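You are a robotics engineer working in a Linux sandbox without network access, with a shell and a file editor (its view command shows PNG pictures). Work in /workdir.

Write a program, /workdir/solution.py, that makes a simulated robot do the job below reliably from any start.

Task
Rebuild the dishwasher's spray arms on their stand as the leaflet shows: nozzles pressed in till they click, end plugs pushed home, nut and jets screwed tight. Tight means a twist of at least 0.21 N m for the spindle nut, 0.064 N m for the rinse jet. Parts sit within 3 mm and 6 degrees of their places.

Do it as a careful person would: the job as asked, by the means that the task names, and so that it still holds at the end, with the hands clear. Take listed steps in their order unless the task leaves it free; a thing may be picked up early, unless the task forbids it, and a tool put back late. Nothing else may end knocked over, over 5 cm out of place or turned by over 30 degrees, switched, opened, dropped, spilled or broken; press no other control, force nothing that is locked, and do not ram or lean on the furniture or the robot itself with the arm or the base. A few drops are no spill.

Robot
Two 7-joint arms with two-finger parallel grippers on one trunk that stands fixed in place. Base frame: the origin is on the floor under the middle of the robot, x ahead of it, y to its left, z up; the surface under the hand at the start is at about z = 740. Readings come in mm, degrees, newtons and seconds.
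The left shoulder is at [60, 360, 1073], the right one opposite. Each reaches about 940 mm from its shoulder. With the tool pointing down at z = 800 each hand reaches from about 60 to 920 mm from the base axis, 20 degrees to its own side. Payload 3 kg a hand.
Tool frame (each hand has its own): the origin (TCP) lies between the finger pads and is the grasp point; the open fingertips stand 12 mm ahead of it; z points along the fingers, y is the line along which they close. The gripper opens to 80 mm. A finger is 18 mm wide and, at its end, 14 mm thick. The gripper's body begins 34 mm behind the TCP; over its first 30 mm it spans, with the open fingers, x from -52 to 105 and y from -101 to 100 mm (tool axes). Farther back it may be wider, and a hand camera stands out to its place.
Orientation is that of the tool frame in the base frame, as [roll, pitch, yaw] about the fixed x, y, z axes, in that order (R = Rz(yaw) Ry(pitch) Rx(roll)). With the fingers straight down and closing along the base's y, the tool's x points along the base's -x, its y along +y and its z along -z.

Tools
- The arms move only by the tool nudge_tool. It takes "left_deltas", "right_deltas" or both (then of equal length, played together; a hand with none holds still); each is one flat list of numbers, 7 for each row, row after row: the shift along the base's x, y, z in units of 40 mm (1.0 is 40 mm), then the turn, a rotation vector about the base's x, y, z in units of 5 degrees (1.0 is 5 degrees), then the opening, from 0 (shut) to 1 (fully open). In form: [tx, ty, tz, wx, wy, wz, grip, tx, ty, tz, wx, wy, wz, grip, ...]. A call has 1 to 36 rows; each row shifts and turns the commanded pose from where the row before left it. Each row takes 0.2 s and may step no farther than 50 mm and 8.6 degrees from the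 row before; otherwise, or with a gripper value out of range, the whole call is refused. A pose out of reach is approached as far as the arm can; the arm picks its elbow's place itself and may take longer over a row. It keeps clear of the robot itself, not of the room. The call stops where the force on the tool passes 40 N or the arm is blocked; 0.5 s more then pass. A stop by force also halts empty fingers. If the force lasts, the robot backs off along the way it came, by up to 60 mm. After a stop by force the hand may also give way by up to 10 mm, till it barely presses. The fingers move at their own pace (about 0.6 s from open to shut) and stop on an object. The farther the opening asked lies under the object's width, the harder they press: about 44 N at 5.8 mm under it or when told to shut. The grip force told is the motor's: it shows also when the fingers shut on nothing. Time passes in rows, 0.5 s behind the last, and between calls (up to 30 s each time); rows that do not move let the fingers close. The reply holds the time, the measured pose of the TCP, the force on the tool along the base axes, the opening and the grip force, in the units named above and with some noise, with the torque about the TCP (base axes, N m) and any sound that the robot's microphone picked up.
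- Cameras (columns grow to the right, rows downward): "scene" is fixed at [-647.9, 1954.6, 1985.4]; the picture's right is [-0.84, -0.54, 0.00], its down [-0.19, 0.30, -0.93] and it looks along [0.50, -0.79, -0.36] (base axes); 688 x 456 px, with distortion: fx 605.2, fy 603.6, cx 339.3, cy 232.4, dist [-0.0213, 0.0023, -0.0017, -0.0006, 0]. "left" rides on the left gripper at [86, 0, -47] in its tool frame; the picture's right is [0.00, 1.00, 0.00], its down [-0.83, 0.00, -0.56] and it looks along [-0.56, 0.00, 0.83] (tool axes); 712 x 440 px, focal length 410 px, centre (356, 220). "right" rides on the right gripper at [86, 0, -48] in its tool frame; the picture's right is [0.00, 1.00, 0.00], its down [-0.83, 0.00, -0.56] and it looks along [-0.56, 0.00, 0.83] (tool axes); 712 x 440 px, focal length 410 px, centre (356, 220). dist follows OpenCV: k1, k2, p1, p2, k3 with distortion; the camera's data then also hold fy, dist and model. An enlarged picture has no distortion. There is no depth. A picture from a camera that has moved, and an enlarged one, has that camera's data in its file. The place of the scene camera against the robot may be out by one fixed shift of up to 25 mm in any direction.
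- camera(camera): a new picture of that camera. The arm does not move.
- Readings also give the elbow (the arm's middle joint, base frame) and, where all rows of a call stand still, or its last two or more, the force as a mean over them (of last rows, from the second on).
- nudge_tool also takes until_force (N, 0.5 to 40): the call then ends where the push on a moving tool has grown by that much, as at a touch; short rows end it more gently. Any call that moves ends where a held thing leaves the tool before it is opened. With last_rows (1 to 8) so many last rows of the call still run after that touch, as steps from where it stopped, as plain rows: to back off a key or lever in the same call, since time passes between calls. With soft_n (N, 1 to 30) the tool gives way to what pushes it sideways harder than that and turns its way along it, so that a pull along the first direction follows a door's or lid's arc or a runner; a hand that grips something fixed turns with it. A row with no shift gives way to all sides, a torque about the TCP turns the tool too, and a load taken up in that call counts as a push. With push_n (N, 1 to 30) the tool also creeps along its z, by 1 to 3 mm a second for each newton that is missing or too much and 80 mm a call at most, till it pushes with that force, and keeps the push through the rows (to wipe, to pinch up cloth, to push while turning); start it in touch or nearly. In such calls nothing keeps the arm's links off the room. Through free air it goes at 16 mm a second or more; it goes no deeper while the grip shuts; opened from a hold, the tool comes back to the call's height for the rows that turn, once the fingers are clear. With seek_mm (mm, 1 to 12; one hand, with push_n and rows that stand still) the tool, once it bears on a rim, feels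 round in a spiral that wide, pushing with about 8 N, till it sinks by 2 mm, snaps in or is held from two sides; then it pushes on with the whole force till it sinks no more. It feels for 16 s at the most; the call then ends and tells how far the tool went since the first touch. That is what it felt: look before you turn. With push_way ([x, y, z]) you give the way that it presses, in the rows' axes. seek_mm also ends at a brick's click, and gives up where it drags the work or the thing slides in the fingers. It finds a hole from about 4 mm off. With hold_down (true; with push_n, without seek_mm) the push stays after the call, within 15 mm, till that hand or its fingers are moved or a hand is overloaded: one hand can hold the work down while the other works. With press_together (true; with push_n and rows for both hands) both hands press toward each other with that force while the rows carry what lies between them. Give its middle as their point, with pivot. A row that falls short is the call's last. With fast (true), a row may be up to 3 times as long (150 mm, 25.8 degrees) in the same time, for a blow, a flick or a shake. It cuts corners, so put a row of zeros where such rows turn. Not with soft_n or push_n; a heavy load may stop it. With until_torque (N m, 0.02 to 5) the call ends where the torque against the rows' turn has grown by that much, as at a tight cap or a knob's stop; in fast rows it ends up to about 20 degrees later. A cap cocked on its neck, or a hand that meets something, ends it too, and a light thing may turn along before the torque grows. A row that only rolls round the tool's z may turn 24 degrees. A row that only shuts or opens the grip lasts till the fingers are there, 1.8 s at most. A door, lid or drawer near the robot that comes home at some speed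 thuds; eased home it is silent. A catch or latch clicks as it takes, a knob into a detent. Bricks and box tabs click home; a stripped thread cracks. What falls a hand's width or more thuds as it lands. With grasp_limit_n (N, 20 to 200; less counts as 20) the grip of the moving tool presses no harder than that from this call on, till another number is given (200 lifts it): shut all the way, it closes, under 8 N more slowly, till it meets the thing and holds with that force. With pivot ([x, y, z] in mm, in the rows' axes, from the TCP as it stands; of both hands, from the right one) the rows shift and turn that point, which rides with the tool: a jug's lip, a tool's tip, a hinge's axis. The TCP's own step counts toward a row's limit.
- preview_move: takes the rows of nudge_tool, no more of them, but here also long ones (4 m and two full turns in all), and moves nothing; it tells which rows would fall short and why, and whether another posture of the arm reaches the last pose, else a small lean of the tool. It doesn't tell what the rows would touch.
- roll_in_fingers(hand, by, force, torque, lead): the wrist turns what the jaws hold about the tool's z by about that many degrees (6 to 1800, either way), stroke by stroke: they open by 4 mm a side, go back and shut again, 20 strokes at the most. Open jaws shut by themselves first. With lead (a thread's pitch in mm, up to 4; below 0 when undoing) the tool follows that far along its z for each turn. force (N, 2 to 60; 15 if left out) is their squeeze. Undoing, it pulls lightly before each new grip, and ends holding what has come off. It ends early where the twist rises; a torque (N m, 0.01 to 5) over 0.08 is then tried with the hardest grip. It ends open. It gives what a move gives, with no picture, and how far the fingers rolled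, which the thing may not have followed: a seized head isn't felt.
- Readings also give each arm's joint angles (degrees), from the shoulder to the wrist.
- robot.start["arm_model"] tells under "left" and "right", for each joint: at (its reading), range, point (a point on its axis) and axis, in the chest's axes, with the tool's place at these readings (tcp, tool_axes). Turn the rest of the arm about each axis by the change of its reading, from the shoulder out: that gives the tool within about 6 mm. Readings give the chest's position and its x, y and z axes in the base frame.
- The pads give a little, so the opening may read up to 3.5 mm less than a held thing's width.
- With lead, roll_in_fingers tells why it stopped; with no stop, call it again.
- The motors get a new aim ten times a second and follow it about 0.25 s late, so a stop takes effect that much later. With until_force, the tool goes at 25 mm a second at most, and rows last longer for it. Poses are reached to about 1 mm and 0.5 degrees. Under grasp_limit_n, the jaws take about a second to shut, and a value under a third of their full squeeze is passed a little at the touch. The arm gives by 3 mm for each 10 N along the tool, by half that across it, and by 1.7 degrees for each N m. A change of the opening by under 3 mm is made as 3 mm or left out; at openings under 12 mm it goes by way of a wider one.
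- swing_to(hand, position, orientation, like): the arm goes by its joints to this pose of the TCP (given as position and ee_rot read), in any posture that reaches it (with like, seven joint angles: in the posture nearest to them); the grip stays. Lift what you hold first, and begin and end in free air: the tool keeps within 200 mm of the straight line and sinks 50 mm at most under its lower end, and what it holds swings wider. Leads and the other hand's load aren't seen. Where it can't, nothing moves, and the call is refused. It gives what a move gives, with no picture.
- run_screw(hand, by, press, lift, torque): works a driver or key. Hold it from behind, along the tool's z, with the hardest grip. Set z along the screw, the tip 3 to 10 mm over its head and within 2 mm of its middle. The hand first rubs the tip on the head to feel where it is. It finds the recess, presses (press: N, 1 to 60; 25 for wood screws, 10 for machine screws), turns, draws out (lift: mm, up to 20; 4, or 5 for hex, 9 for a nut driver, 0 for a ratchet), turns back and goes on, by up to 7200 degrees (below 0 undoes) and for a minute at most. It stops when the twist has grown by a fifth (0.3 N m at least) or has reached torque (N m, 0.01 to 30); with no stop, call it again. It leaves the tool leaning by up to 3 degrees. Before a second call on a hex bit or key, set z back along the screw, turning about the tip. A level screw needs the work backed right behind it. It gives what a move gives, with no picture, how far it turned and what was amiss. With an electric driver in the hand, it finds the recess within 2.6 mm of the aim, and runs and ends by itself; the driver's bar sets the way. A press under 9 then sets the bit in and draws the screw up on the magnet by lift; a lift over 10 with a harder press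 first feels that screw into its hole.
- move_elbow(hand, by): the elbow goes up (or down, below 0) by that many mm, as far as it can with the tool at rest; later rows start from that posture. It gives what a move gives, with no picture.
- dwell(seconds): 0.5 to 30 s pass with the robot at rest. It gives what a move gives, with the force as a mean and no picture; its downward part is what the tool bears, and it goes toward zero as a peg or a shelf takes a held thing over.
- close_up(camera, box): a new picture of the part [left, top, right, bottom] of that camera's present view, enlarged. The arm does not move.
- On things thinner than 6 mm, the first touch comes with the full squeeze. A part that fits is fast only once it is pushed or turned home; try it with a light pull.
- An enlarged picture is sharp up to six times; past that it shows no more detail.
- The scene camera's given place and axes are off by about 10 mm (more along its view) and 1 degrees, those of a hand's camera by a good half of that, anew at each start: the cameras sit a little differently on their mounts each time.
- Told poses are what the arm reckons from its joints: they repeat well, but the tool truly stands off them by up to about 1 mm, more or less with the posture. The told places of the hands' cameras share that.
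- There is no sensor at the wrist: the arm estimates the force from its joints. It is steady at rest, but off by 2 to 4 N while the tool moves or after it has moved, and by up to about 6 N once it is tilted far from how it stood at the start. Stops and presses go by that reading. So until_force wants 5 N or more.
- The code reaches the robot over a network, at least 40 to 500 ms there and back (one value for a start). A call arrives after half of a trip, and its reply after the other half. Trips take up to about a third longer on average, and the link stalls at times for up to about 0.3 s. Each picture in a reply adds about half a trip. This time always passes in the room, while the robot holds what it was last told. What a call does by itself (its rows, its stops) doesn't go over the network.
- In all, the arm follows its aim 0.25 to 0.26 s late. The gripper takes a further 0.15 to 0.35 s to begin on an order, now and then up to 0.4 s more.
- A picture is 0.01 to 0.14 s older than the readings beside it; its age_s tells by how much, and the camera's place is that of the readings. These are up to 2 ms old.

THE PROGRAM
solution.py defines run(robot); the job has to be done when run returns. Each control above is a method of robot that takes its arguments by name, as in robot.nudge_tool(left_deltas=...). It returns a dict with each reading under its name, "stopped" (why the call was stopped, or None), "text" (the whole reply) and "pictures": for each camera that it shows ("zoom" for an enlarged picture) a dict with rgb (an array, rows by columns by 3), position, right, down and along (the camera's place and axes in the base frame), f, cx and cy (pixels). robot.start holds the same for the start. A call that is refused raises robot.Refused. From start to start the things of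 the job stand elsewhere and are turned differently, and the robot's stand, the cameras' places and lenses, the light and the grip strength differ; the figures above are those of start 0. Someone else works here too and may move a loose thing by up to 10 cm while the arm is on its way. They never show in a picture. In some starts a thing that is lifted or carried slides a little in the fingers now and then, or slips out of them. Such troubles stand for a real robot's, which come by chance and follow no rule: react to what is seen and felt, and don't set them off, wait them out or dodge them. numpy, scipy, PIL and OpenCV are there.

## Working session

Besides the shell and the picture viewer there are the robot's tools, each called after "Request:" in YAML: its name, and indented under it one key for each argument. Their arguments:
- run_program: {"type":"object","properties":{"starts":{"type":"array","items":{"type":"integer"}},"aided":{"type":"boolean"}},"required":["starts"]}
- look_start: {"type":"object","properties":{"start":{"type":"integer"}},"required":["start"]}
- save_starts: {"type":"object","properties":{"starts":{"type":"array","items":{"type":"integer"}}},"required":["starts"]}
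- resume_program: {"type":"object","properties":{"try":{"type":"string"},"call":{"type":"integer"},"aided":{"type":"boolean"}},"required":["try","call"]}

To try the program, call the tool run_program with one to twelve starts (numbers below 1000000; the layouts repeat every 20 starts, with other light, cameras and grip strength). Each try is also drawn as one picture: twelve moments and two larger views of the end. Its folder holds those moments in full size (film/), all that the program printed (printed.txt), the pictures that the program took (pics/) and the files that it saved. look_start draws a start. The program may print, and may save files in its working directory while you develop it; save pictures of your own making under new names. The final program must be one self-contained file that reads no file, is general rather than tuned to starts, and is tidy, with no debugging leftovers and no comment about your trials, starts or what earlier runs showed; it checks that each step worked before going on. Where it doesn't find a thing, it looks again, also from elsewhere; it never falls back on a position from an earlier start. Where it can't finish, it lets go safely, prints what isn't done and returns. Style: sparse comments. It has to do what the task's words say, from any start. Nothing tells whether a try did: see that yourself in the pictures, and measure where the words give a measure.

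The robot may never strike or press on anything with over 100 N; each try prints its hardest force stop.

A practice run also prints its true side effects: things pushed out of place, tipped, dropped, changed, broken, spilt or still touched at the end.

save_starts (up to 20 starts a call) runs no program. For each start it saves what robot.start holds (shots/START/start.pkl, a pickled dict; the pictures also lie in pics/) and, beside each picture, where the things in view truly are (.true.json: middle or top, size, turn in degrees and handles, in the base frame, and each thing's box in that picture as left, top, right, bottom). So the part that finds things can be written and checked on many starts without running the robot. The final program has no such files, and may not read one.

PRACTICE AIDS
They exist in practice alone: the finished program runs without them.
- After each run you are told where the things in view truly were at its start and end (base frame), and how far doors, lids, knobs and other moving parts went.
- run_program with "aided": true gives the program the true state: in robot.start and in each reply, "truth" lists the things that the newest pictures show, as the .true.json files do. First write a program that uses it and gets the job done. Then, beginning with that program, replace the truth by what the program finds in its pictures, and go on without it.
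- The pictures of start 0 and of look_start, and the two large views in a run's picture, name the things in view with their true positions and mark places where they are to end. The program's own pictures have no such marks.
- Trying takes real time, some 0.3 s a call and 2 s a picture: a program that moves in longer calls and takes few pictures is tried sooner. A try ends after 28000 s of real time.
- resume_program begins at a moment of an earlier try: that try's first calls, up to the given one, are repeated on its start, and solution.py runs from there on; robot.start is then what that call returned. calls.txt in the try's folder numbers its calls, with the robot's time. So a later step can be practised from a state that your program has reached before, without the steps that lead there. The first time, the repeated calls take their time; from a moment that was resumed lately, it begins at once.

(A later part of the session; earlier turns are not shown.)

View /tmp/m.png

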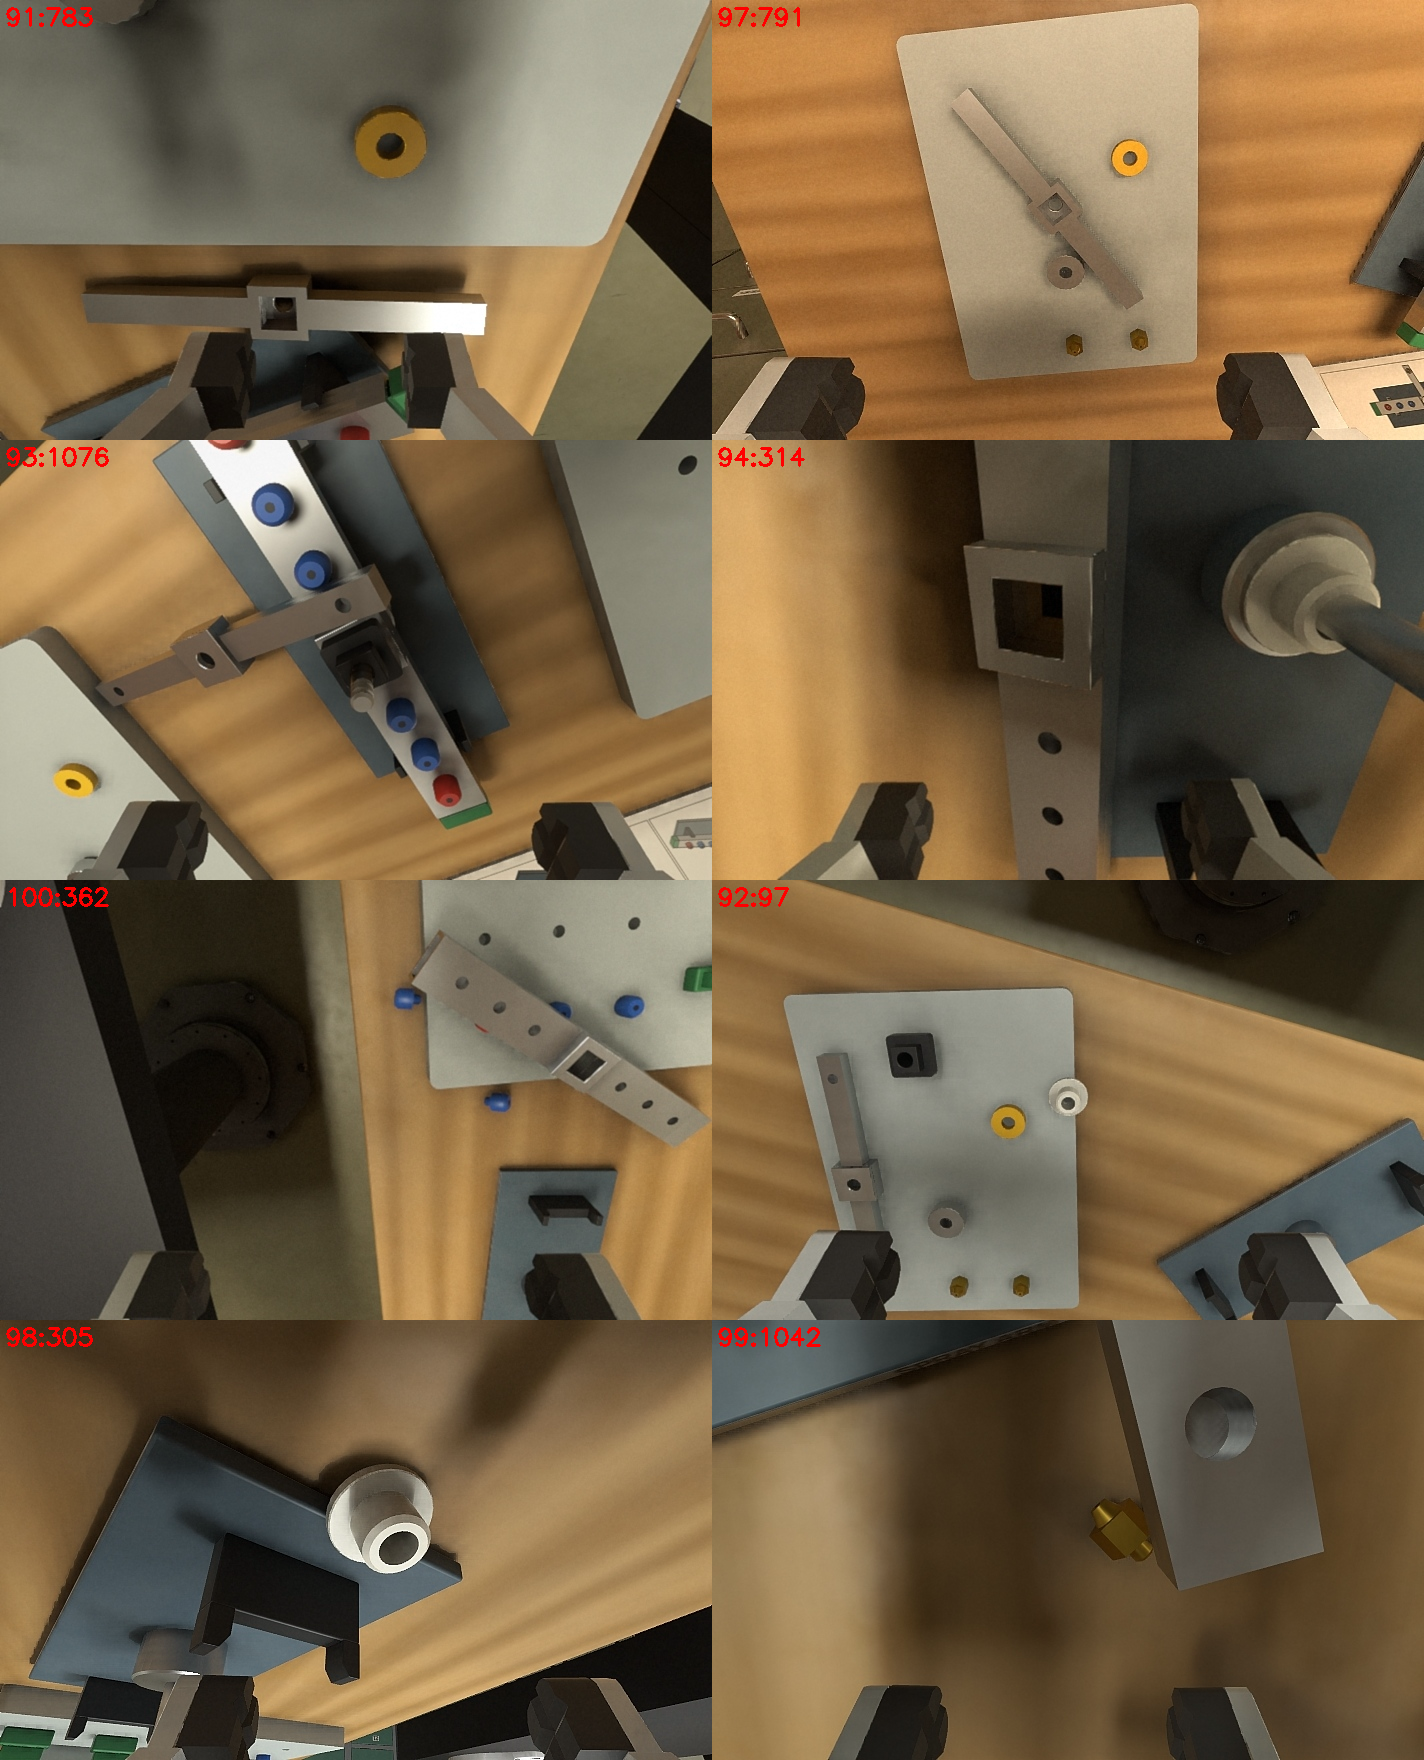

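```bash
cd /workdir; for s in 93 96 97; do echo == $s; n=$(grep -a -m1 "passed its limit" runs/045_start$s/log.txt | cut -d' ' -f1 | tr -d '['); grep -a "plan \|SABO\|found\|TROUBLE\|passed its limit\|advance\|grip \|load " runs/045_start$s/log.txt | awk -v n=$n '{k=substr($1,2)+0; if (k>n-45 && k<=n+2) print}' | cut -c1-250 | tail -9; done; echo == 99; grep -a "plan \|SABO\|found\|TROUBLE\|laid\|grip \|slid" runs/045_start99/log.txt | awk '{k=substr($1,2)+0; if (k>1025 && k<1200) print}' | cut -c1-190 | head -24
```

```text
== 93
[462 929s] grip blue nozzle 20.2 21.2 [-0.21  0.01 -0.38 -0.    0.    0.03]
[469 944s] plan blue nozzle left 10.0 final [585.  290.  768.5] [-90. -37.] [557.61   6.75 791.99] [-155.   52.] [-6.21  0.   13.42] 17.0 7.0
[484 969s] grip blue nozzle 15.4 17.0 [-0.09  0.25  0.34 -0.1   0.   -0.09]
[489 979s] load 489 blue nozzle [ 0.02 -0.03  0.03 -0.   -0.   -0.  ] 0.25 15.7
[497 991s] advance 1 8 True 5.7 [2.1 0.8 3. ] False
[498 993s]   . nudge_tool {'left_deltas': 10, 'until_force': 24} [551.1, 3.8, 805.9] [179.6, -52.3, 25.3] F[3.0, -0.1, 2.3] T[-0.11, 0.7, 0.02] w15.7 g26.6 q[28, 37, 19, 116, -93, 57, -37] stops so far: 1, the hardest at 40 N stopped in row 9 (left h
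[498 993s] advance -9 24 True 0.5 [ 3.  -0.1  2.3] False
== 96
[384 742s] advance 1 8 True 5.8 [ 0.  -2.6  2. ] False
[385 744s] advance -9 24 False -1.5 [-3.8 -5.4 19. ] True
[390 749s] plan red nozzle left 1.9 final [475.06 344.39 759.95] [30.  7.] [335.61 -42.33 792.11] [30.  7.] [ 1.27  0.   15.17] 17.0 7.0
[405 780s] grip red nozzle 15.9 17.0 [-0.24 -0.24  0.72  0.05 -0.09  0.2 ]
[410 789s] load 410 red nozzle [-0.09  0.52 -0.14 -0.   -0.    0.  ] 0.74 15.9
[418 800s] advance 1 8 True 5.6 [1.  0.7 1.4] False
[419 803s] advance -9 24 False -2.6 [-4.   6.1 19.6] True
[421 805s]   . nudge_tool {'left_deltas': 2} [337.8, -42.3, 805.0] [179.9, -7.4, -150.3] F[1.4, 0.1, -0.5] T[-0.07, 0.01, -0.03] w22.7 g0.2 q[32, 22, 21, 138, -1, 22, 82] stops so far: 1, the hardest at 40 N stopped in row 1 (left hand): the force on
== 97
[594 1220s] grip end plug 35.4 36 [-0.07  0.65  0.86 -0.19  0.07 -0.29]
[599 1226s] load 599 end plug [-0.22  0.02 -0.4   0.   -0.   -0.  ] 0.75 35.4
[605 1238s] advance 1 6 False 0.6 [-0.5  1.  -1.6] False
[606 1241s] advance -10 11 True -3.0 [-2.8  0.8 -1.3] False
[613 1250s] plan end plug left 5.5 RELAY [611.3 251.3 760. ] [-98. -15.] [680.    65.   747.79] [60. 45.] [-2.19  0.   15.16] 36 7.0
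[628 1289s] grip end plug 35.4 36 [-0.42 -0.06  0.01  0.   -0.   -0.19]
[631 1300s]   . nudge_tool {'left_deltas': 5} [698.2, 93.9, 796.9] [-179.4, -44.7, -120.6] F[-0.9, 0.7, -1.7] T[-0.1, -0.06, 0.07] w35.4 g24.4 q[5, 56, 11, 77, 36, 67, 52] head pan, tilt: [-4.4, 49.4] stops so far: 1, the hardest at 40 N stopped in r
[631 1300s] TROUBLE the left arm did not get through (stopped in row 4 (left hand): the force on the tool passed its limit at 40 N (the readings are from after the stop); the commanded pose is now the measured one)
== 99
[1026 2034s] grip rinse jet 14.0 14.7 [ 0.63 -0.32  0.17 -0.1   0.02 -0.22]
[1028 2038s] SABOTAGE rinse jet 11 14 [ 528.4 -174.8  883.9] [   5.38 -129.41  143.79]
[1030 2041s] TROUBLE dropped on purpose
[1036 2051s] found rinse jet [ 516.3 -170.7  747.3] z[-0.71  0.7   0.  ] yaw 135.2 0.82
[1036 2051s] plan rinse jet left 25.3 RELAY [ 516.27 -170.67  747.35] [-90.  23.] [550.   135.   767.35] [75. 23.] [-10.21   3.16   2.18] 20.0 7.0
[1051 2081s] grip rinse jet 18.4 20.0 [ 0.39 -0.03  0.    0.    0.09  0.26]
[1056 2095s] laid [-0.03 -0.51  4.54  0.1  -0.03  0.2 ] [-1.9 -0.4  2.9]
[1059 2099s] plan rinse jet right 11.8 final [550.   135.   767.35] [-60.  37.] [460.05  35.89 823.88] [-133.  -52.] [-7.24  0.   14.21] 17.0 7.0
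[1075 2128s] grip rinse jet 15.8 17.0 [0.07 0.1  0.71 0.09 0.05 0.08]
[1094 2159s] plan rinse jet left 1.0 final [460.43  35.63 827.06] [16. -0.] [460.43  35.63 823.75] [16. -0.] [-0.   -0.   15.25] 14.7 7.0
[1107 2188s] grip rinse jet 14.0 14.7 [-0.18  0.08 -0.1  -0.3  -0.08  0.09]
[1114 2259s] plan rinse jet right 22.6 RELAY [ 578.27 -334.27  747.35] [96. 23.] [ 560.   -390.    767.35] [-90.  23.] [ 8.3   0.   -3.35] 17.0 1.5
[1123 2284s] found rinse jet [ 587.6 -339.3  745.9] z[-0.81 -0.01  0.59] yaw -179.6 0.67
[1123 2284s] plan rinse jet right 26.3 RELAY [ 587.59 -339.29  745.95] [70. 36.] [ 565.   -390.    767.35] [165. -30.] [11.95 -2.66  8.01] 20.0 3.0
[1129 2298s] found rinse jet [ 574.4 -343.9  747.3] z[0.75 0.67 0.  ] yaw 41.7 0.69
[1129 2298s] plan rinse jet right 24.3 RELAY [ 574.41 -343.91  747.35] [87.  7.] [ 565.   -390.    767.35] [15.  7.] [ 7.73 -4.11  9.46] 20.0 3.0
[1135 2310s] found rinse jet [ 576.7 -334.6  745.9] z[ 0.5  -0.64  0.59] yaw -52.0 0.64
[1135 2310s] plan rinse jet right 27.4 RELAY [ 576.7  -334.61  745.95] [59. 29.] [ 450.   -370.    767.35] [-135.  -37.] [-12.84  -2.34   7.68] 20.0 1.5
[1141 2321s] found rinse jet [ 578.4 -342.1  760. ] z[0. 0. 1.] yaw 10.8 0.75
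[1141 2321s] plan rinse jet right 1.1 final [ 578.39 -342.15  760.  ] [-19.  -0.] [ 512.31 -141.05  823.81] [17. -0.] [-0.   -0.   15.25] 14.7 7.0
[1147 2330s] found rinse jet [ 575.5 -341.1  747.3] z[ 1.   -0.01  0.  ] yaw -0.5 0.65
[1147 2330s] plan rinse jet right 25.5 RELAY [ 575.46 -341.14  747.35] [90. 23.] [ 565.   -390.    767.35] [30. 23.] [ 3.35 12.9   5.  ] 22.0 3.0
[1149 2330s] TROUBLE found no free grasp on the rinse jet
[1154 2339s] found rinse jet [ 574.6 -340.7  760. ] z[0. 0. 1.] yaw 0.1 0.64
```

```bash
cd /workdir; ls; ls src dev; wc -l src/*.py; ls runs | tail -20
```

```text
__pycache__
dev
pics
runs
shots
solution.py
src
start0
dev:
base0.py
build.sh
creep.py
dry.py
ends.py
ev
final.py
hooks.py
insp.py
leaf.py
lg
lib.py
loads.py
loadtest.py
m1.py
m2.py
m3.py
m4.py
m5.py
m6.py
m7.py
m_survey.py
mont.py
mounts006.pkl
mv.py
nz.py
off.py
pl.py
res.py
res4.sh
rock.py
site0.pkl
site10.pkl
site13.pkl
site14.pkl
site16.pkl
site2.pkl
site3.pkl
site5.pkl
site7.pkl
site8.pkl
slides.py
smoke.py
sub.py
t1.py
t10.py
t11.py
t12.py
t2.py
t3.py
t4.py
t5.py
t5b.py
t6.py
t7.py
t8.py
t9.py
vw.py

src:
a_geom.py
b_parts.py
c_fit.py
d_arm.py
e_site.py
f_plan.py
g_crew.py
h_job.py
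   250 src/a_geom.py
   186 src/b_parts.py
   319 src/c_fit.py
   225 src/d_arm.py
   146 src/e_site.py
   280 src/f_plan.py
   196 src/g_crew.py
   672 src/h_job.py
  2274 total
042_start82
042_start83
042_start84
042_start85
042_start86
042_start87
042_start88
044_start79
045_start100
045_start89
045_start90
045_start91
045_start92
045_start93
045_start94
045_start95
045_start96
045_start97
045_start98
045_start99
```

```bash
cd /workdir; cat src/h_job.py
```

```text
# ---------------------------------------------------------------- taking and laying down

class Handler(Crew):
    def hover(self, tool, height):
        """A pose over a tool pose from which the camera sees its place well."""
        yaw, pitch = yaw_and_pitch(tool.R)
        camera = tool.R @ MOUNT.p
        height = max(height, 0.55 * norm(camera[:2]) - camera[2])
        return tool.shifted(EZ * height + rz(yaw) @ EX * 30 * max(0, np.sin(np.radians(pitch))))

    def vantage(self, arm, start, sights, bodies=()):
        """The nearest pose to start from which the camera sees the given share of each set of points, if need be tilted up."""
        terrain, inward, (yaw, pitch) = self.site.terrain(), unit(arm.pivots[0] - start.p), yaw_and_pitch(start.R)
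        shifts = sorted(grid((120, 120, 20), 20, rz(yaw)) + 20 * EZ, key=lambda s: norm(s) - 0.2 * s @ inward)
        for more, shift in itertools.product((0, 15, 30) if pitch < 0 else (0,), shifts):
            pose = Pose(start.p + shift, start.R @ ry(more))
            if all(arm.would_see(pose, points, bodies) >= share for points, share in sights):
                if terrain.headroom(pose(arm.outline()), 15) > 10 and arm.solve([pose])[1][0] > 4:
                    return pose
        return start.shifted(20 * EZ)

    def feasible(self, plan, thing):
        arm, pick, place = plan.arm, plan.start @ plan.grasp, plan.goal @ plan.grasp
        there = self.route(arm, arm.aim, self.hover(pick, 45)) + [pick]
        on = self.route(arm, pick, self.hover(place, 60), (thing, plan.grasp.inv())) + [place]
        back = (arm.pivots[0] - place.p) * (1, 1, 0)
        clear = place.p + 130 * EZ + unit(back) * np.clip(norm(back) - 600, 0, 200)
        on += arm.glide(self.hover(place, 60), Pose(clear, stance(yaw_and_pitch(place.R)[0])))
        places = [place.shifted(s.p - plan.goal.p) for s in plan.seat.stations()] if plan.seat else [place]
        for path, tools, pose in ((there, [pick], plan.start), (there + on, places, plan.goal)):
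            step = 1 + len(path) // 30
            if arm.solve(tools)[1].min() < 1.5 or not arm.can([p for k, p in enumerate(path) if k % step == 0 or p in (pick, place)]):
                self.planner.shun(arm, pose(thing.shape.middle), tools[0].R, 10.0)
                return False
        return True

    def plan(self, thing, seats):
        for _ in range(12):
            plan = self.planner.plan(thing, seats)
            log('plan', thing.name, plan.arm.side, round(plan.cost, 1), 'final' if plan.seat else 'RELAY', thing.pose.p, np.round(yaw_and_pitch((plan.start @ plan.grasp).R)), plan.goal.p, np.round(yaw_and_pitch((plan.goal @ plan.grasp).R)), plan.grasp.p, plan.width, plan.gap)
            self.call_out(plan.arm)
            if plan.arm.contorted:
                log('CONTORTED', plan.arm.joints)
                self.rise(plan.arm)
            if self.feasible(plan, thing):
                return plan
        raise Trouble(f'the {thing.name} is out of reach')

    def find_under(self, arm, thing, wide):
        """Measures a thing from just above it. Gives whether it is where it was; if not, it is searched for."""
        if thing.host:
            bearer, there = self.stand, self.sight_mounted(thing, wide)
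        else:
            self.sight_near(wide, thing.middle, but=thing)
            bearer, there = thing, self.sight(thing, [wide], 8)
            if there and thing.shape.radius < 50:
                self.sight(thing, [arm.look(around(thing.middle, thing.shape.radius))], 7)
        if not there:
            bearer.lose()
            self.search(bearer, [wide])
        return there

    def look_across(self, thing):
        """A lying plug rests on its head or is tipped onto its tongue, which shows from the side."""
        arm = self.nearest_arm(thing.middle)
        arm.opening = 80.0
        return self.find_under(arm, thing, self.gaze(arm, thing.middle, arm.sideways(thing.pose), -15, 170))

    def approach(self, thing, seats):
        """Brings a hand over the thing, and looks till the plan suits what is there."""
        plan = self.plan(thing, seats)
        for _ in range(5):
            arm, before, over = plan.arm, thing.pose, self.hover(plan.start @ plan.grasp, 45)
            arm.opening = min(plan.width + 30, 80)
            if thing.shape.radius < 50 and not thing.host:
                over = self.vantage(arm, over, [(thing.pose(thing.kind.core), 0.8)], self.site.bodies(but=thing))
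            self.travel(arm, over)
            if self.find_under(arm, thing, arm.look()) and angle(before.R[2], thing.pose.R[2]) < 5 and norm(before.gap(thing.pose)) < 20:
                plan.start = thing.pose @ before.inv() @ plan.start
                tool, terrain = plan.start @ plan.grasp, self.site.terrain()
                for plan.gap in (plan.gap, GAP, TIGHT):
                    if self.planner.crowding(terrain, tool.p[None], tool.R[None], np.array([plan.width]), [plan.gap])[0] < np.inf:
                        return plan
            plan = self.plan(thing, seats)
        raise Trouble(f'found no free grasp on the {thing.name}')

    def grip(self, thing, plan):
        arm, tool = plan.arm, plan.start @ plan.grasp
        arm.opening = plan.width + 2 * plan.gap
        self.travel(arm, tool.shifted(EZ * 24), margin=3)
        arm.close_in(tool.shifted(EZ * 24), 0.6)
        blocked = arm.press(tool.p - arm.pose.p, 9, 4)
        if not blocked:
            arm.move(tool, within=0.5)
            arm.set_jaws(0)
        log('grip', thing.name, arm.width, plan.width, tool.gap(arm.pose))
        if blocked or not -3.8 - 6 * (not plan.seat) < arm.width - plan.width < 1.4:
            self.planner.shun(arm, plan.start(thing.shape.middle), tool.R, 1.0)
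            raise Trouble(f'the fingers did not close on the {thing.name}')
        held, planned = arm.pose.inv() @ plan.start, plan.grasp.inv()
        arm.load, thing.held = (thing, Pose((held.p[0], planned.p[1], held.p[2]), planned.R)), True
        arm.came_from = tool

    def check_load(self, arm):
        """Measures where the part sits in the fingers: it may have slid down, and a long one may have tipped."""
        (thing, held), shape = arm.load, arm.load[0].shape
        arm.check_hold()
        view = arm.look(around((arm.pose @ held)(shape.middle), shape.radius + 3))
        view.blockers.pop()
        bodies, tool, long = self.site.bodies(), view.tool, shape.radius > 50
        # The distance from the camera is hard to see, so a part is only shifted across the line of sight.
        sight, across = unit((tool @ held)(shape.middle) - view.camera.p), tool.R[:, 1]
        axes = np.column_stack([np.cross(across, sight), across, sight])

        def measure(guess, doubt):
            pose, merit = fit([view], shape, guess, (0.4, 0.4, 0.3 * long, 0, long, 0), 1.5, bodies, axes)
            log('   hyp', held.gap(tool.inv() @ pose), round(merit, 2))
            return merit - doubt, merit, pose

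        def slid(tilt):
            guess = tool @ Pose(EZ * PAD, ry(tilt)) @ held.shifted(-EZ * PAD)
            return home_in([view], shape, guess.shifted(-7.5 * EZ), (6 * long, 0, 10.5), 1.5, 0, bodies, rz(yaw_and_pitch(tool.R)[0]))

        found = [measure(tool @ held, 0)]
        if found[0][0] < 0.6:
            found += [measure(slid(tilt), 0.12) for tilt in (range(-10, 11, 2) if long else [0])]
        _, merit, seen = max(found, key=lambda f: f[0])
        log('load', view.n, thing.name, held.gap(view.tool.inv() @ seen), round(merit, 2), arm.width)
        DRAW.append((view.n, thing.name, seen.p, seen.R))
        if merit > SURE + 0.1 * (seen is not found[0][2]):
            arm.load = thing, tool.inv() @ seen

    def let_go(self, arm, pose):
        thing = arm.load[0]
        arm.set_jaws(arm.width + 7)
        thing.held, arm.load = False, None
        thing.place(pose)
        arm.back_off(EZ * 25)

    def lay(self, arm, tool, lands):
        self.travel(arm, self.hover(tool, 30))
        arm.move(tool.shifted(EZ * 10))
        arm.press(EZ * -18, 5, 1.2)
        log('laid', tool.gap(arm.pose), arm.force)
        arm.move(arm.pose.shifted(EZ * 0.5))
        self.let_go(arm, lands)

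    def rise(self, arm):
        if arm.pose.p[2] < 980:
            arm.back_off(EZ * (980 - arm.pose.p[2]))
        if arm.contorted and arm.pose.p[2] > 950:
            arm.unwind()

    def recover(self, arm):
        """After trouble: brings the hand up, and lays a held part back where it came from."""
        if arm.parked and not arm.load:
            return
        arm.ease()
        if arm.load and arm.load[0].host:
            self.let_go(arm, arm.pose @ arm.load[1])
        elif arm.load and arm.width < 6:
            thing, arm.load = arm.load[0], None
            thing.place(arm.pose)
            thing.lose()
        elif not arm.load and arm.opening == 0:
            arm.set_jaws(arm.width + 8)
        self.rise(arm)
        if arm.load:
            self.lay(arm, arm.came_from, arm.load[0].pose)
            self.rise(arm)

    def topple(self, thing):
        """Tips a spray arm that lies on its side back onto its underside, with the shut fingertips against its hub."""
        arm, hub = self.nearest_arm(thing.middle), thing.shape.hulls[1]

        def stroke(tool_yaw):
            way = unit(-thing.pose.R[:, 2] * (1, 1, 0))
            face = thing.pose(EZ * hub[:, 2].max())
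            tip = vec(*face[:2], thing.pose(hub)[:, 2].max() - 8)
            start = Pose(tip + 12 * EZ - way * 15, stance(heading(way) + tool_yaw))
            return start, start.shifted(way * 27)

        terrain = self.site.terrain(but=thing)
        free = [yaw for yaw in (0, 180) if arm.solve(stroke(yaw))[1].min() > 4
                and min(terrain.headroom(pose(np.vstack([HAND, finger_points(0)])), 2) for pose in stroke(yaw)) > 1]
        if not free:
            raise Trouble(f'found no way to turn the {thing.name} over')
        arm.opening = 40.0
        self.travel(arm, self.hover(stroke(free[0])[0], 60))
        if self.sight(thing, [arm.look()], 8):
            start, end = stroke(free[0])
            arm.opening = 0.0
            arm.move(start.shifted(EZ * 20), within=0.7)
            if not arm.press(EZ * -20, 7, 3):
                arm.press(end.p - start.p, 12, 3)
            arm.back_off(EZ * 60)
        thing.lose()


# ---------------------------------------------------------------- the job

class Job(Handler):
    def __init__(self, robot):
        super().__init__(robot)
        stand = self.stand
        self.wash, rinse = (next(t for t in self.site.things if t.shape is s) for s in (WASH_ARM, RINSE_ARM))
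        wash, self.slides = self.wash, []
        self.steps = [[Seat('bush', stand, (0, 0, 30), 77)], [Seat('wash', stand, (0, 0, 34), 73)],
                      *[[Seat(colour, wash, (x, 0, 18), 7) for x in xs] for colour, xs in WASH_HOLES.items()],
                      [Seat('plug', wash, (k * 159, 0, 9), 16, ry(-90 * k)) for k in (-1, 1)],
                      [Seat('coupling', wash, (0, 0, 18), 55)], [Seat('rinse', wash, (0, 0, 38), 35, rz(90))],
                      [Seat('ring', stand, (0, 0, 88), 19)], [Seat('nut', stand, (0, 0, 96), 11)],
                      [Seat('jet', rinse, (x, 0, 12), 6) for x in RINSE_HOLES]]

    def find_stand(self, views=()):
        self.stand.lose()
        self.search(self.stand, views)
        for seat in (seats[0] for seats in self.steps if seats[0].kind.shape in (WASH_ARM, RINSE_ARM) and seats[0].done):
            seat.part.place(Pose(seat.pose.p, rz(seat.part.pose.yaw)))

    def arrive(self, arm, tool):
        """Comes down to a pose by the stand once that is seen from above. Gives whether it was still there."""
        self.travel(arm, aloft(tool, arm.outline()))
        view = arm.look()
        if self.sight(self.stand, [view], 5) is False:
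            self.find_stand([view])
            return False
        self.travel(arm, tool)
        return True

    def aim_at(self, arm, seat):
        """Measures the seat from where the hand is. Gives whether it is there."""
        wide = arm.look()
        on_stand = self.sight(self.stand, [wide], 5)
        if seat.host is not self.stand:
            on_stand = self.sight(seat.host, [wide], 5) or (seat.on_spindle and on_stand)
        if not on_stand:
            return False
        close, bearer = arm.look(around(seat.mouth, 14)), self.stand if seat.on_spindle else seat.host
        # In a flat view a slight error in height is a large one along the bench, so the height is measured too.
        bodies, mouth = self.site.bodies(but=bearer), bearer.pose.inv()(seat.mouth)
        pose = fit([wide], bearer.shape, bearer.pose, (3, 3, 1.5, 0.3, 0.3, 1), 2, bodies)[0]
        pose = fit([wide, close], bearer.shape, pose, (2, 2, 1, 0.2, 0.2, 1), 1.2, bodies)[0]
        pose, merit = fit([close], bearer.shape, pose, (1, 1, 0, 0, 0, 0), 0.8, bodies)
        log('mouth', close.n, bearer.name, pose(mouth) - seat.mouth, round(merit, 2))
        DRAW.append((close.n, bearer.name, pose.p, pose.R))
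        if merit > 0.35:
            bearer.place(bearer.pose.shifted((pose(mouth) - seat.mouth) * (1, 1, 0)))
        return merit > 0.35

    def entered(self, arm, seat):
        """Whether a held nozzle is seen to stand in its hole."""
        view, bodies = arm.look(around(seat.pose.p + 8 * EZ, 16)), self.site.bodies()
        view.blockers.pop()
        pose = home_in([view], NOZZLE, seat.pose.shifted(4 * EZ), (1, 1, 3.5), 0.5, 0, bodies)
        pose, merit = fit([view], NOZZLE, pose, (0.5, 0.5, 0.5, 1.5, 1.5, 0), 1.5, bodies)
        log('entered', view.n, seat.pose.gap(pose), round(merit, 2))
        DRAW.append((view.n, 'blue nozzle', pose.p, pose.R))
        return merit > SURE and seat.short(pose) < 5.5

    def drive(self, arm, seat):
        """Moves the held part home from just before its hole or shaft. Gives whether it got there."""
        shape, way = seat.kind.shape, seat.way

        def short():
            return seat.short(arm.pose @ arm.load[1])

        def advance(to, force, step):
            # The arm gives more along the tool than across it, so a firm push with a slanting tool has to lean.
            share = arm.pose.R[:, 2] @ way
            lean = 0.3 * share * (arm.pose.R[:, 2] - share * way) * (force > 10)
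            touched = arm.press((way + lean) * (short() - to), force, step)
            log('advance', to, force, touched, round(short(), 1), arm.force, arm.clicked)
            arm.check_hold()
            return touched

        # The fingertips may meet the host before the part is home.
        spare = self.site.terrain().headroom(arm.pose.shifted(way * short())(finger_points(arm.width)), 0)
        arm.clicked = False
        for attempt in range(4):
            if shape is NOZZLE:
                advance(1, 8, 1.2)
                if short() < 8.5:
                    advance(-9, 24, 1.5)
                if arm.clicked or short() < 4.5 and (arm.load[0].host or self.entered(arm, seat)):
< truncated lines 286-356 >
...irst if the grasp allows it."""
        thing, held = arm.load
        grasp, fast = held.inv(), arm.clicked or thing.shape not in (NOZZLE, *THREADS)
        if thing.shape in THREADS and norm(grasp.p[:2]) < 2 and grasp.R[2, 2] < -0.995:
            fast = self.screw(arm, seat)
        else:
            arm.ease()
            self.let_go(arm, arm.pose @ held)
        seat.done = thing.shape is not PLUG and self.confirm(arm, seat) < HOME and fast
        truth(thing.name.split()[-1], 'stand', 'wash arm')

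    def screw(self, arm, seat):
        """Gives whether the part got tight at its seat."""
        thing, held = arm.load
        pitch, torque, least = THREADS[thing.shape]
        thing.place(arm.pose @ held)
        thing.held, arm.load = False, None
        short, twist = seat.short(thing.pose), 0.0
        for _ in range(7):
            twist = arm.twist(min(1800, 360 * (max(short, 0) / pitch + 0.8)), torque, pitch)
            before, short = short, self.inspect(arm, seat)
            log('rolled', twist, before, short); truth(thing.name.split()[-1], 'stand', 'rinse arm', 'wash arm')
            if short is None or twist >= least or short > max(HOME, before - 0.7):
                break
            if before < 1 and short < 1:
                torque = least
        if twist and short and short > HOME:
            arm.twist(-400, 2 * torque, -pitch)
            arm.set_jaws(arm.width + 7)
        arm.back_off(EZ * 25)
        return twist >= least

    def inspect(self, arm, seat):
        """Measures a part at its seat from where the hand is. Gives how far it is short of home, or None if it isn't seen."""
        thing, shape = seat.part, seat.part.shape
        view, felt = arm.look(), seat.short(thing.pose)
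        self.sight(seat.host, [view], 5)
        bodies, way = self.site.bodies(but=thing), seat.way
        home = Pose(seat.pose.p, swing(thing.pose.R[:, 2], seat.pose.R[:, 2]) @ thing.pose.R)
        if shape.radius < 50:
            view = arm.look(around(home(shape.middle) - way * felt / 2, shape.radius + 6))
        yaws, spin = range(0, 60, 6) if shape is JET else [0], 3 * (thing.kind.order < 24)

        def guess(start, heights):
            offsets = np.outer(heights, -way if start is home else start.R[:, 2])
            score = slide([view], shape, start, offsets, yaws, 0.8, bodies)
            k, j = np.unravel_index(score.argmax(), score.shape)
            return score.max(), Pose(start.p + offsets[j], rz(yaws[k]) @ start.R)

        def measure(start, shift, tilt, doubt):
            pose, merit = fit([view], shape, start, (shift, shift, 0.6, tilt, tilt, spin), 1.5, bodies)
            merit *= min(1.0, 0.7 + tint([view], thing.kind, pose, bodies))
            log('   hyp', home.gap(pose), round(merit, 2))
            return merit - doubt, merit, pose

        # Where the part felt home, another place has to look clearly better.
        doubt = 0.08 * (felt < HOME and shape not in THREADS)
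        if shape is PLUG:
            found = [measure(seat.drooping(short), 0.8, 1, doubt * short / 10) for short in np.arange(0, 11, 1.5)]
        else:
            found = [measure(guess(home, np.arange(-1.5, 1.6, 0.5))[1], 0.6, 1, 0),
                     measure(guess(home, np.arange(2, min(seat.lead, max(felt, 0) + 6) + 2, 0.5))[1], 0.6, 1, doubt)]
        if thing.kind.stem and max(f[1] for f in found) < 0.62:
            starts = [home.turned(turn(rz(a) @ EX * lean), home.p - EZ) for lean in (7, 14, 21) for a in range(0, 360, 30)]
            starts = sorted((guess(s, np.arange(2, 7.1, 0.5)) for s in starts), key=lambda g: -g[0])[:4]
            found += [measure(start, 0.4, 3, doubt + 0.08) for _, start in starts]
        best = max(found, key=lambda f: f[0])
        (_, merit, pose), leaning = best, thing.kind.stem and found.index(best) > 1
        log('inspect', view.n, thing.name, home.gap(pose), round(seat.short(pose), 1), round(merit, 2))
        DRAW.append((view.n, thing.name, pose.p, pose.R))
        if merit < SURE + 0.06 * (shape is PLUG):
            return None
        short = seat.short(pose)
        thing.place(pose if leaning or shape is PLUG else Pose(home.p - way * short * (short > HOME), rz(home.gap(pose)[5]) @ home.R))
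        return max(short, HOME) if leaning else short

    def confirm(self, arm, seat):
        """Like inspect, but from more sides if need be. A part that isn't there is given up as lost."""
        for yaw in (0, 70, -70, None):
            short = self.inspect(arm, seat)
            if short is not None:
                return short
            if yaw is not None:
                self.look_at(arm, seat, yaw)
        thing, seat.part, seat.done = seat.part, None, False
        thing.lose()
        raise Trouble(f'the {thing.name} is not in its place')

    def look_at(self, arm, seat, yaw=0):
        arm.opening = 80.0
        view = self.gaze(arm, seat.pose.p, yaw, 5, 200)
        if not self.sight(self.stand, [view], 5):
            self.find_stand([view])
            self.gaze(arm, seat.pose.p, yaw, 5, 200)

    def poke(self, seat):
        """Presses a half-way nozzle home with the shut fingertips."""
        arm = self.nearest_arm(seat.pose.p)
        arm.opening, arm.clicked = 30.0, False
        if not self.arrive(arm, self.hover(self.planner.poke(arm, seat.pose.p + 21 * EZ), 40)):
            return
        self.confirm(arm, seat)
        if seat.lean > 4:
            return
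        tool = self.planner.poke(arm, seat.pose.p + 21 * EZ)
        arm.opening = 0.0
        self.travel(arm, tool.shifted(EZ * 15))
        arm.move(tool, within=0.7)
        firm = False
        for force in (22, 31):
            if not arm.clicked:
                firm = arm.press(EZ * -22, force, 1.5)
                log('poke', arm.pose.p - seat.pose.p, arm.force, arm.clicked)
        arm.back_off(EZ * 30)
        arm.set_jaws(40)
        short = self.confirm(arm, seat)
        seat.done = short < HOME and (arm.clicked or firm and short < 0.7)
        if not seat.done:
            raise Trouble(f'the {seat.part.name} did not click')

    def regrip(self, seat):
        """Takes hold of a part that is in its seat but not yet home, straightens it and brings it there."""
        self.make_room(seat.part, [seat])
        plan = self.approach(seat.part, [seat])
        arm = plan.arm
        self.grip(seat.part, plan)
        if seat.lean > 2:
            part = arm.pose @ arm.load[1]
            aligned = Pose(seat.pose.p - seat.way * seat.short(part), swing(part.R[:, 2], seat.pose.R[:, 2]) @ part.R)
            arm.fly(straight(arm.aim, aligned @ arm.load[1].inv(), 1, 3))
        if not self.drive(arm, seat):
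            raise Trouble(f'the {seat.part.name} did not go home')
        self.leave(arm, seat)

    def bring_home(self, seat):
        """Finishes a part that is in its seat. One that only slides in is first measured from the side."""
        shape = seat.kind.shape
        if shape is NOZZLE and seat.lean <= 4:
            return self.poke(seat)
        if shape not in (NOZZLE, *THREADS):
            arm = self.nearest_arm(seat.pose.p)
            self.look_at(arm, seat, arm.sideways(seat.pose))
            seat.done = self.confirm(arm, seat) < seat.slack
            seat.slack = min(seat.slack + 0.4, HOME)
        if not seat.done:
            self.regrip(seat)

    def centre_wash_arm(self):
        """The wash arm has play on its bush, and the coupling needs its socket right round the spindle."""
        wash, seat = self.wash, self.steps[1][0]
        for _ in range(4):
            arm = self.nearest_arm(wash.middle)
            arm.opening = 80.0
            view = self.gaze(arm, seat.mouth, 0, 30, 160)
            if not (self.sight(self.stand, [view], 5) and self.sight(wash, [view], 5)):
                self.find_stand([view])
                continue
            close = arm.look(around(seat.mouth - 25 * EZ, 20))
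            for thing in (self.stand, wash):
                thing.place(fit([close], thing.shape, thing.pose, (1, 1, 0, 0, 0, 0), 1.2, self.site.bodies(but=thing))[0])
                DRAW.append((close.n, thing.name, thing.pose.p, thing.pose.R))
            shift, spin = (seat.pose.p - wash.pose.p) * (1, 1, 0), wrap(seat.pose.yaw - wash.pose.yaw, 180)
            log('centre', shift, spin); truth('stand', 'wash arm')
            if norm(shift) < 0.8:
                return
            plan = self.approach(wash, [seat])
            arm, goal = plan.arm, Pose(wash.pose.p + shift, rz(spin) @ wash.pose.R) @ wash.pose.inv()
            self.grip(wash, plan)
            arm.move(goal @ plan.start @ plan.grasp, step=1, within=0.3)
            self.let_go(arm, goal @ wash.pose)

    def slide_stand(self, shift):
        """Drags the stand over the bench by its wash arm. The play and the arm's give take up the first 9 mm."""
        stand, seats = self.stand, self.steps[1]
        plan = self.approach(self.wash, seats)
        self.grip(self.wash, plan)
        arm, start, before = plan.arm, plan.arm.pose, stand.pose
        arm.press(shift + 9 * unit(shift), 30, 3)
        log('slid', shift, arm.pose.p - start.p, arm.force); truth('stand', 'wash arm')
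        arm.back_off(-unit(shift) * 3)
        stand.place(before.shifted((arm.pose.p - start.p) * (1, 1, 0)))
        self.slides.append(stand.pose.p - before.p)
        self.let_go(arm, self.wash.pose)
        self.look_at(arm, seats[0])

    def make_room(self, thing, seats):
        """Where no hand has room to take a part or to bring it to a seat, slides the stand as little as will give it that."""
        stand, here, planner = self.stand, self.stand.pose, self.planner
        if not self.wash.host or len(self.slides) > 3:
            return
        on_stand = STAND.heights(here, thing.middle[None, :2])[0] > TABLE
        hemmed_in = not (thing.host or on_stand or planner.takes(thing))
        if not hemmed_in and any(planner.room(thing, seat) for seat in seats):
            return
        stand.held = True
        others, stand.held = self.site.terrain(), False

        def room(shift):
            stand.place(here.shifted(shift))
            count = planner.room(thing, seats[0]) if others.headroom(stand.pose(STAND.cloud), 4) > -1 else 0
            if count and hemmed_in:
                count = min(count, planner.takes(thing))
            stand.place(here)
            return count

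        for reach in (25, 40, 65, 95):
            shift = max((rz(way) @ EX * reach for way in range(0, 360, 30)), key=room)
            if room(shift):
                return self.slide_stand(shift)

    def reclaim(self, thing, seats):
        """A part that was lost over a seat may have dropped into it. Gives whether it has."""
        seat = min(seats, key=lambda seat: norm(seat.pose.p - thing.pose.p))
        if norm((seat.pose.p - thing.pose.p)[:2]) > 25 + 20 * (thing.shape.radius > 50):
            return False
        arm, seat.part = self.nearest_arm(seat.pose.p), thing
        thing.attach(seat.host)
        try:
            for yaw in (0, 70):
                thing.place(seat.pose.shifted(-seat.way * min(seat.lead, 12) / 2))
                self.look_at(arm, seat, yaw)
                if self.inspect(arm, seat) is None:
                    raise Trouble('not there')
            return True
        except Trouble:
            seat.part = None
            thing.lose()
            return False

    def fit_one(self, seats):
        loose = [t for t in self.site.all(seats[0].kind) if not t.host]
        # A lost part may be in the way, and lying ones need the most room, so these go first; one that gave trouble waits.
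        thing = min(loose, key=lambda t: (t.snags, -1 if t.lost else round(abs(t.pose.R[2, 2]))))
        thing.snags += 1
        if thing.lost and thing.pose and self.reclaim(thing, seats):
            return
        if thing.lost or thing.snags > 2:
            thing.lost = True
            self.search(thing)
        if thing.shape in (WASH_ARM, RINSE_ARM) and abs(thing.pose.R[2, 2]) < 0.5:
            return self.topple(thing)
        if len(thing.kind.rockings(thing.pose)) > 1 and not self.look_across(thing):
            return
        self.make_room(thing, seats)
        if thing.shape is COUPLING:
            self.centre_wash_arm()
        plan = self.approach(thing, seats)
        self.grip(thing, plan)
        thing.snags = 0
        plan.arm.fly(straight(plan.arm.aim, plan.arm.aim.shifted(EZ * 12), 4), settle=0)
        if plan.seat:
            self.insert(thing, plan)
        else:
            self.lay(plan.arm, plan.goal @ plan.arm.load[1].inv(), plan.lands)

    def do_step(self, seats):
        troubles, shaken = 0, False
        for _ in range(12 + 12 * len(seats)):
            try:
                for arm in self.arms * shaken:
                    self.recover(arm)
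                shaken, begun = False, [seat for seat in seats if seat.part and not seat.done]
                if self.stand.lost:
                    self.find_stand()
                elif begun:
                    self.bring_home(begun[0])
                elif all(seat.done for seat in seats):
                    return
                else:
                    self.fit_one([seat for seat in seats if not seat.part])
                dump(self, 'step')
            except (Trouble, self.robot.Refused) as trouble:
                log('TROUBLE', trouble)
                troubles, shaken = troubles + 1, True
                if troubles > 8 + 2 * len(seats):
                    raise
                print(f'Trying again: {trouble}.')
        raise Trouble(f'could not fit the {seats[0].kind.name}')

    def check_plugs(self):
        """The plugs are a sliding fit, and may have worked their way out a little during the later steps."""
        seats = next(seats for seats in self.steps if seats[0].kind.shape is PLUG)
        for seat in seats:
            seat.done, seat.slack = False, 1.1
        self.do_step(seats)

    def return_stand(self):
        """Slides the stand back if it had to be moved far."""
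        moved = sum(self.slides, np.zeros(3))
        if norm(moved) > 44:
            self.slide_stand(32 * unit(moved) - moved)

    def work(self):
        self.survey()
        for seats in self.steps:
            self.do_step(seats)
        self.check_plugs()
        self.return_stand()

    def withdraw(self):
        for arm in self.arms:
            try:
                self.recover(arm)
                self.park(arm)
            except (Trouble, self.robot.Refused) as trouble:
                print(f'The {arm.side} hand could not be cleared: {trouble}')


def run(robot):
    job = Job(robot)
    try:
        job.work()
    except Exception as trouble:
        print(f'Stopped: {trouble}.')
    job.withdraw()
    undone = [seat.kind.name for seats in job.steps for seat in seats if not seat.done]
    print('Not done: ' + ', '.join(undone) if undone else 'The spray arms are rebuilt.')
```

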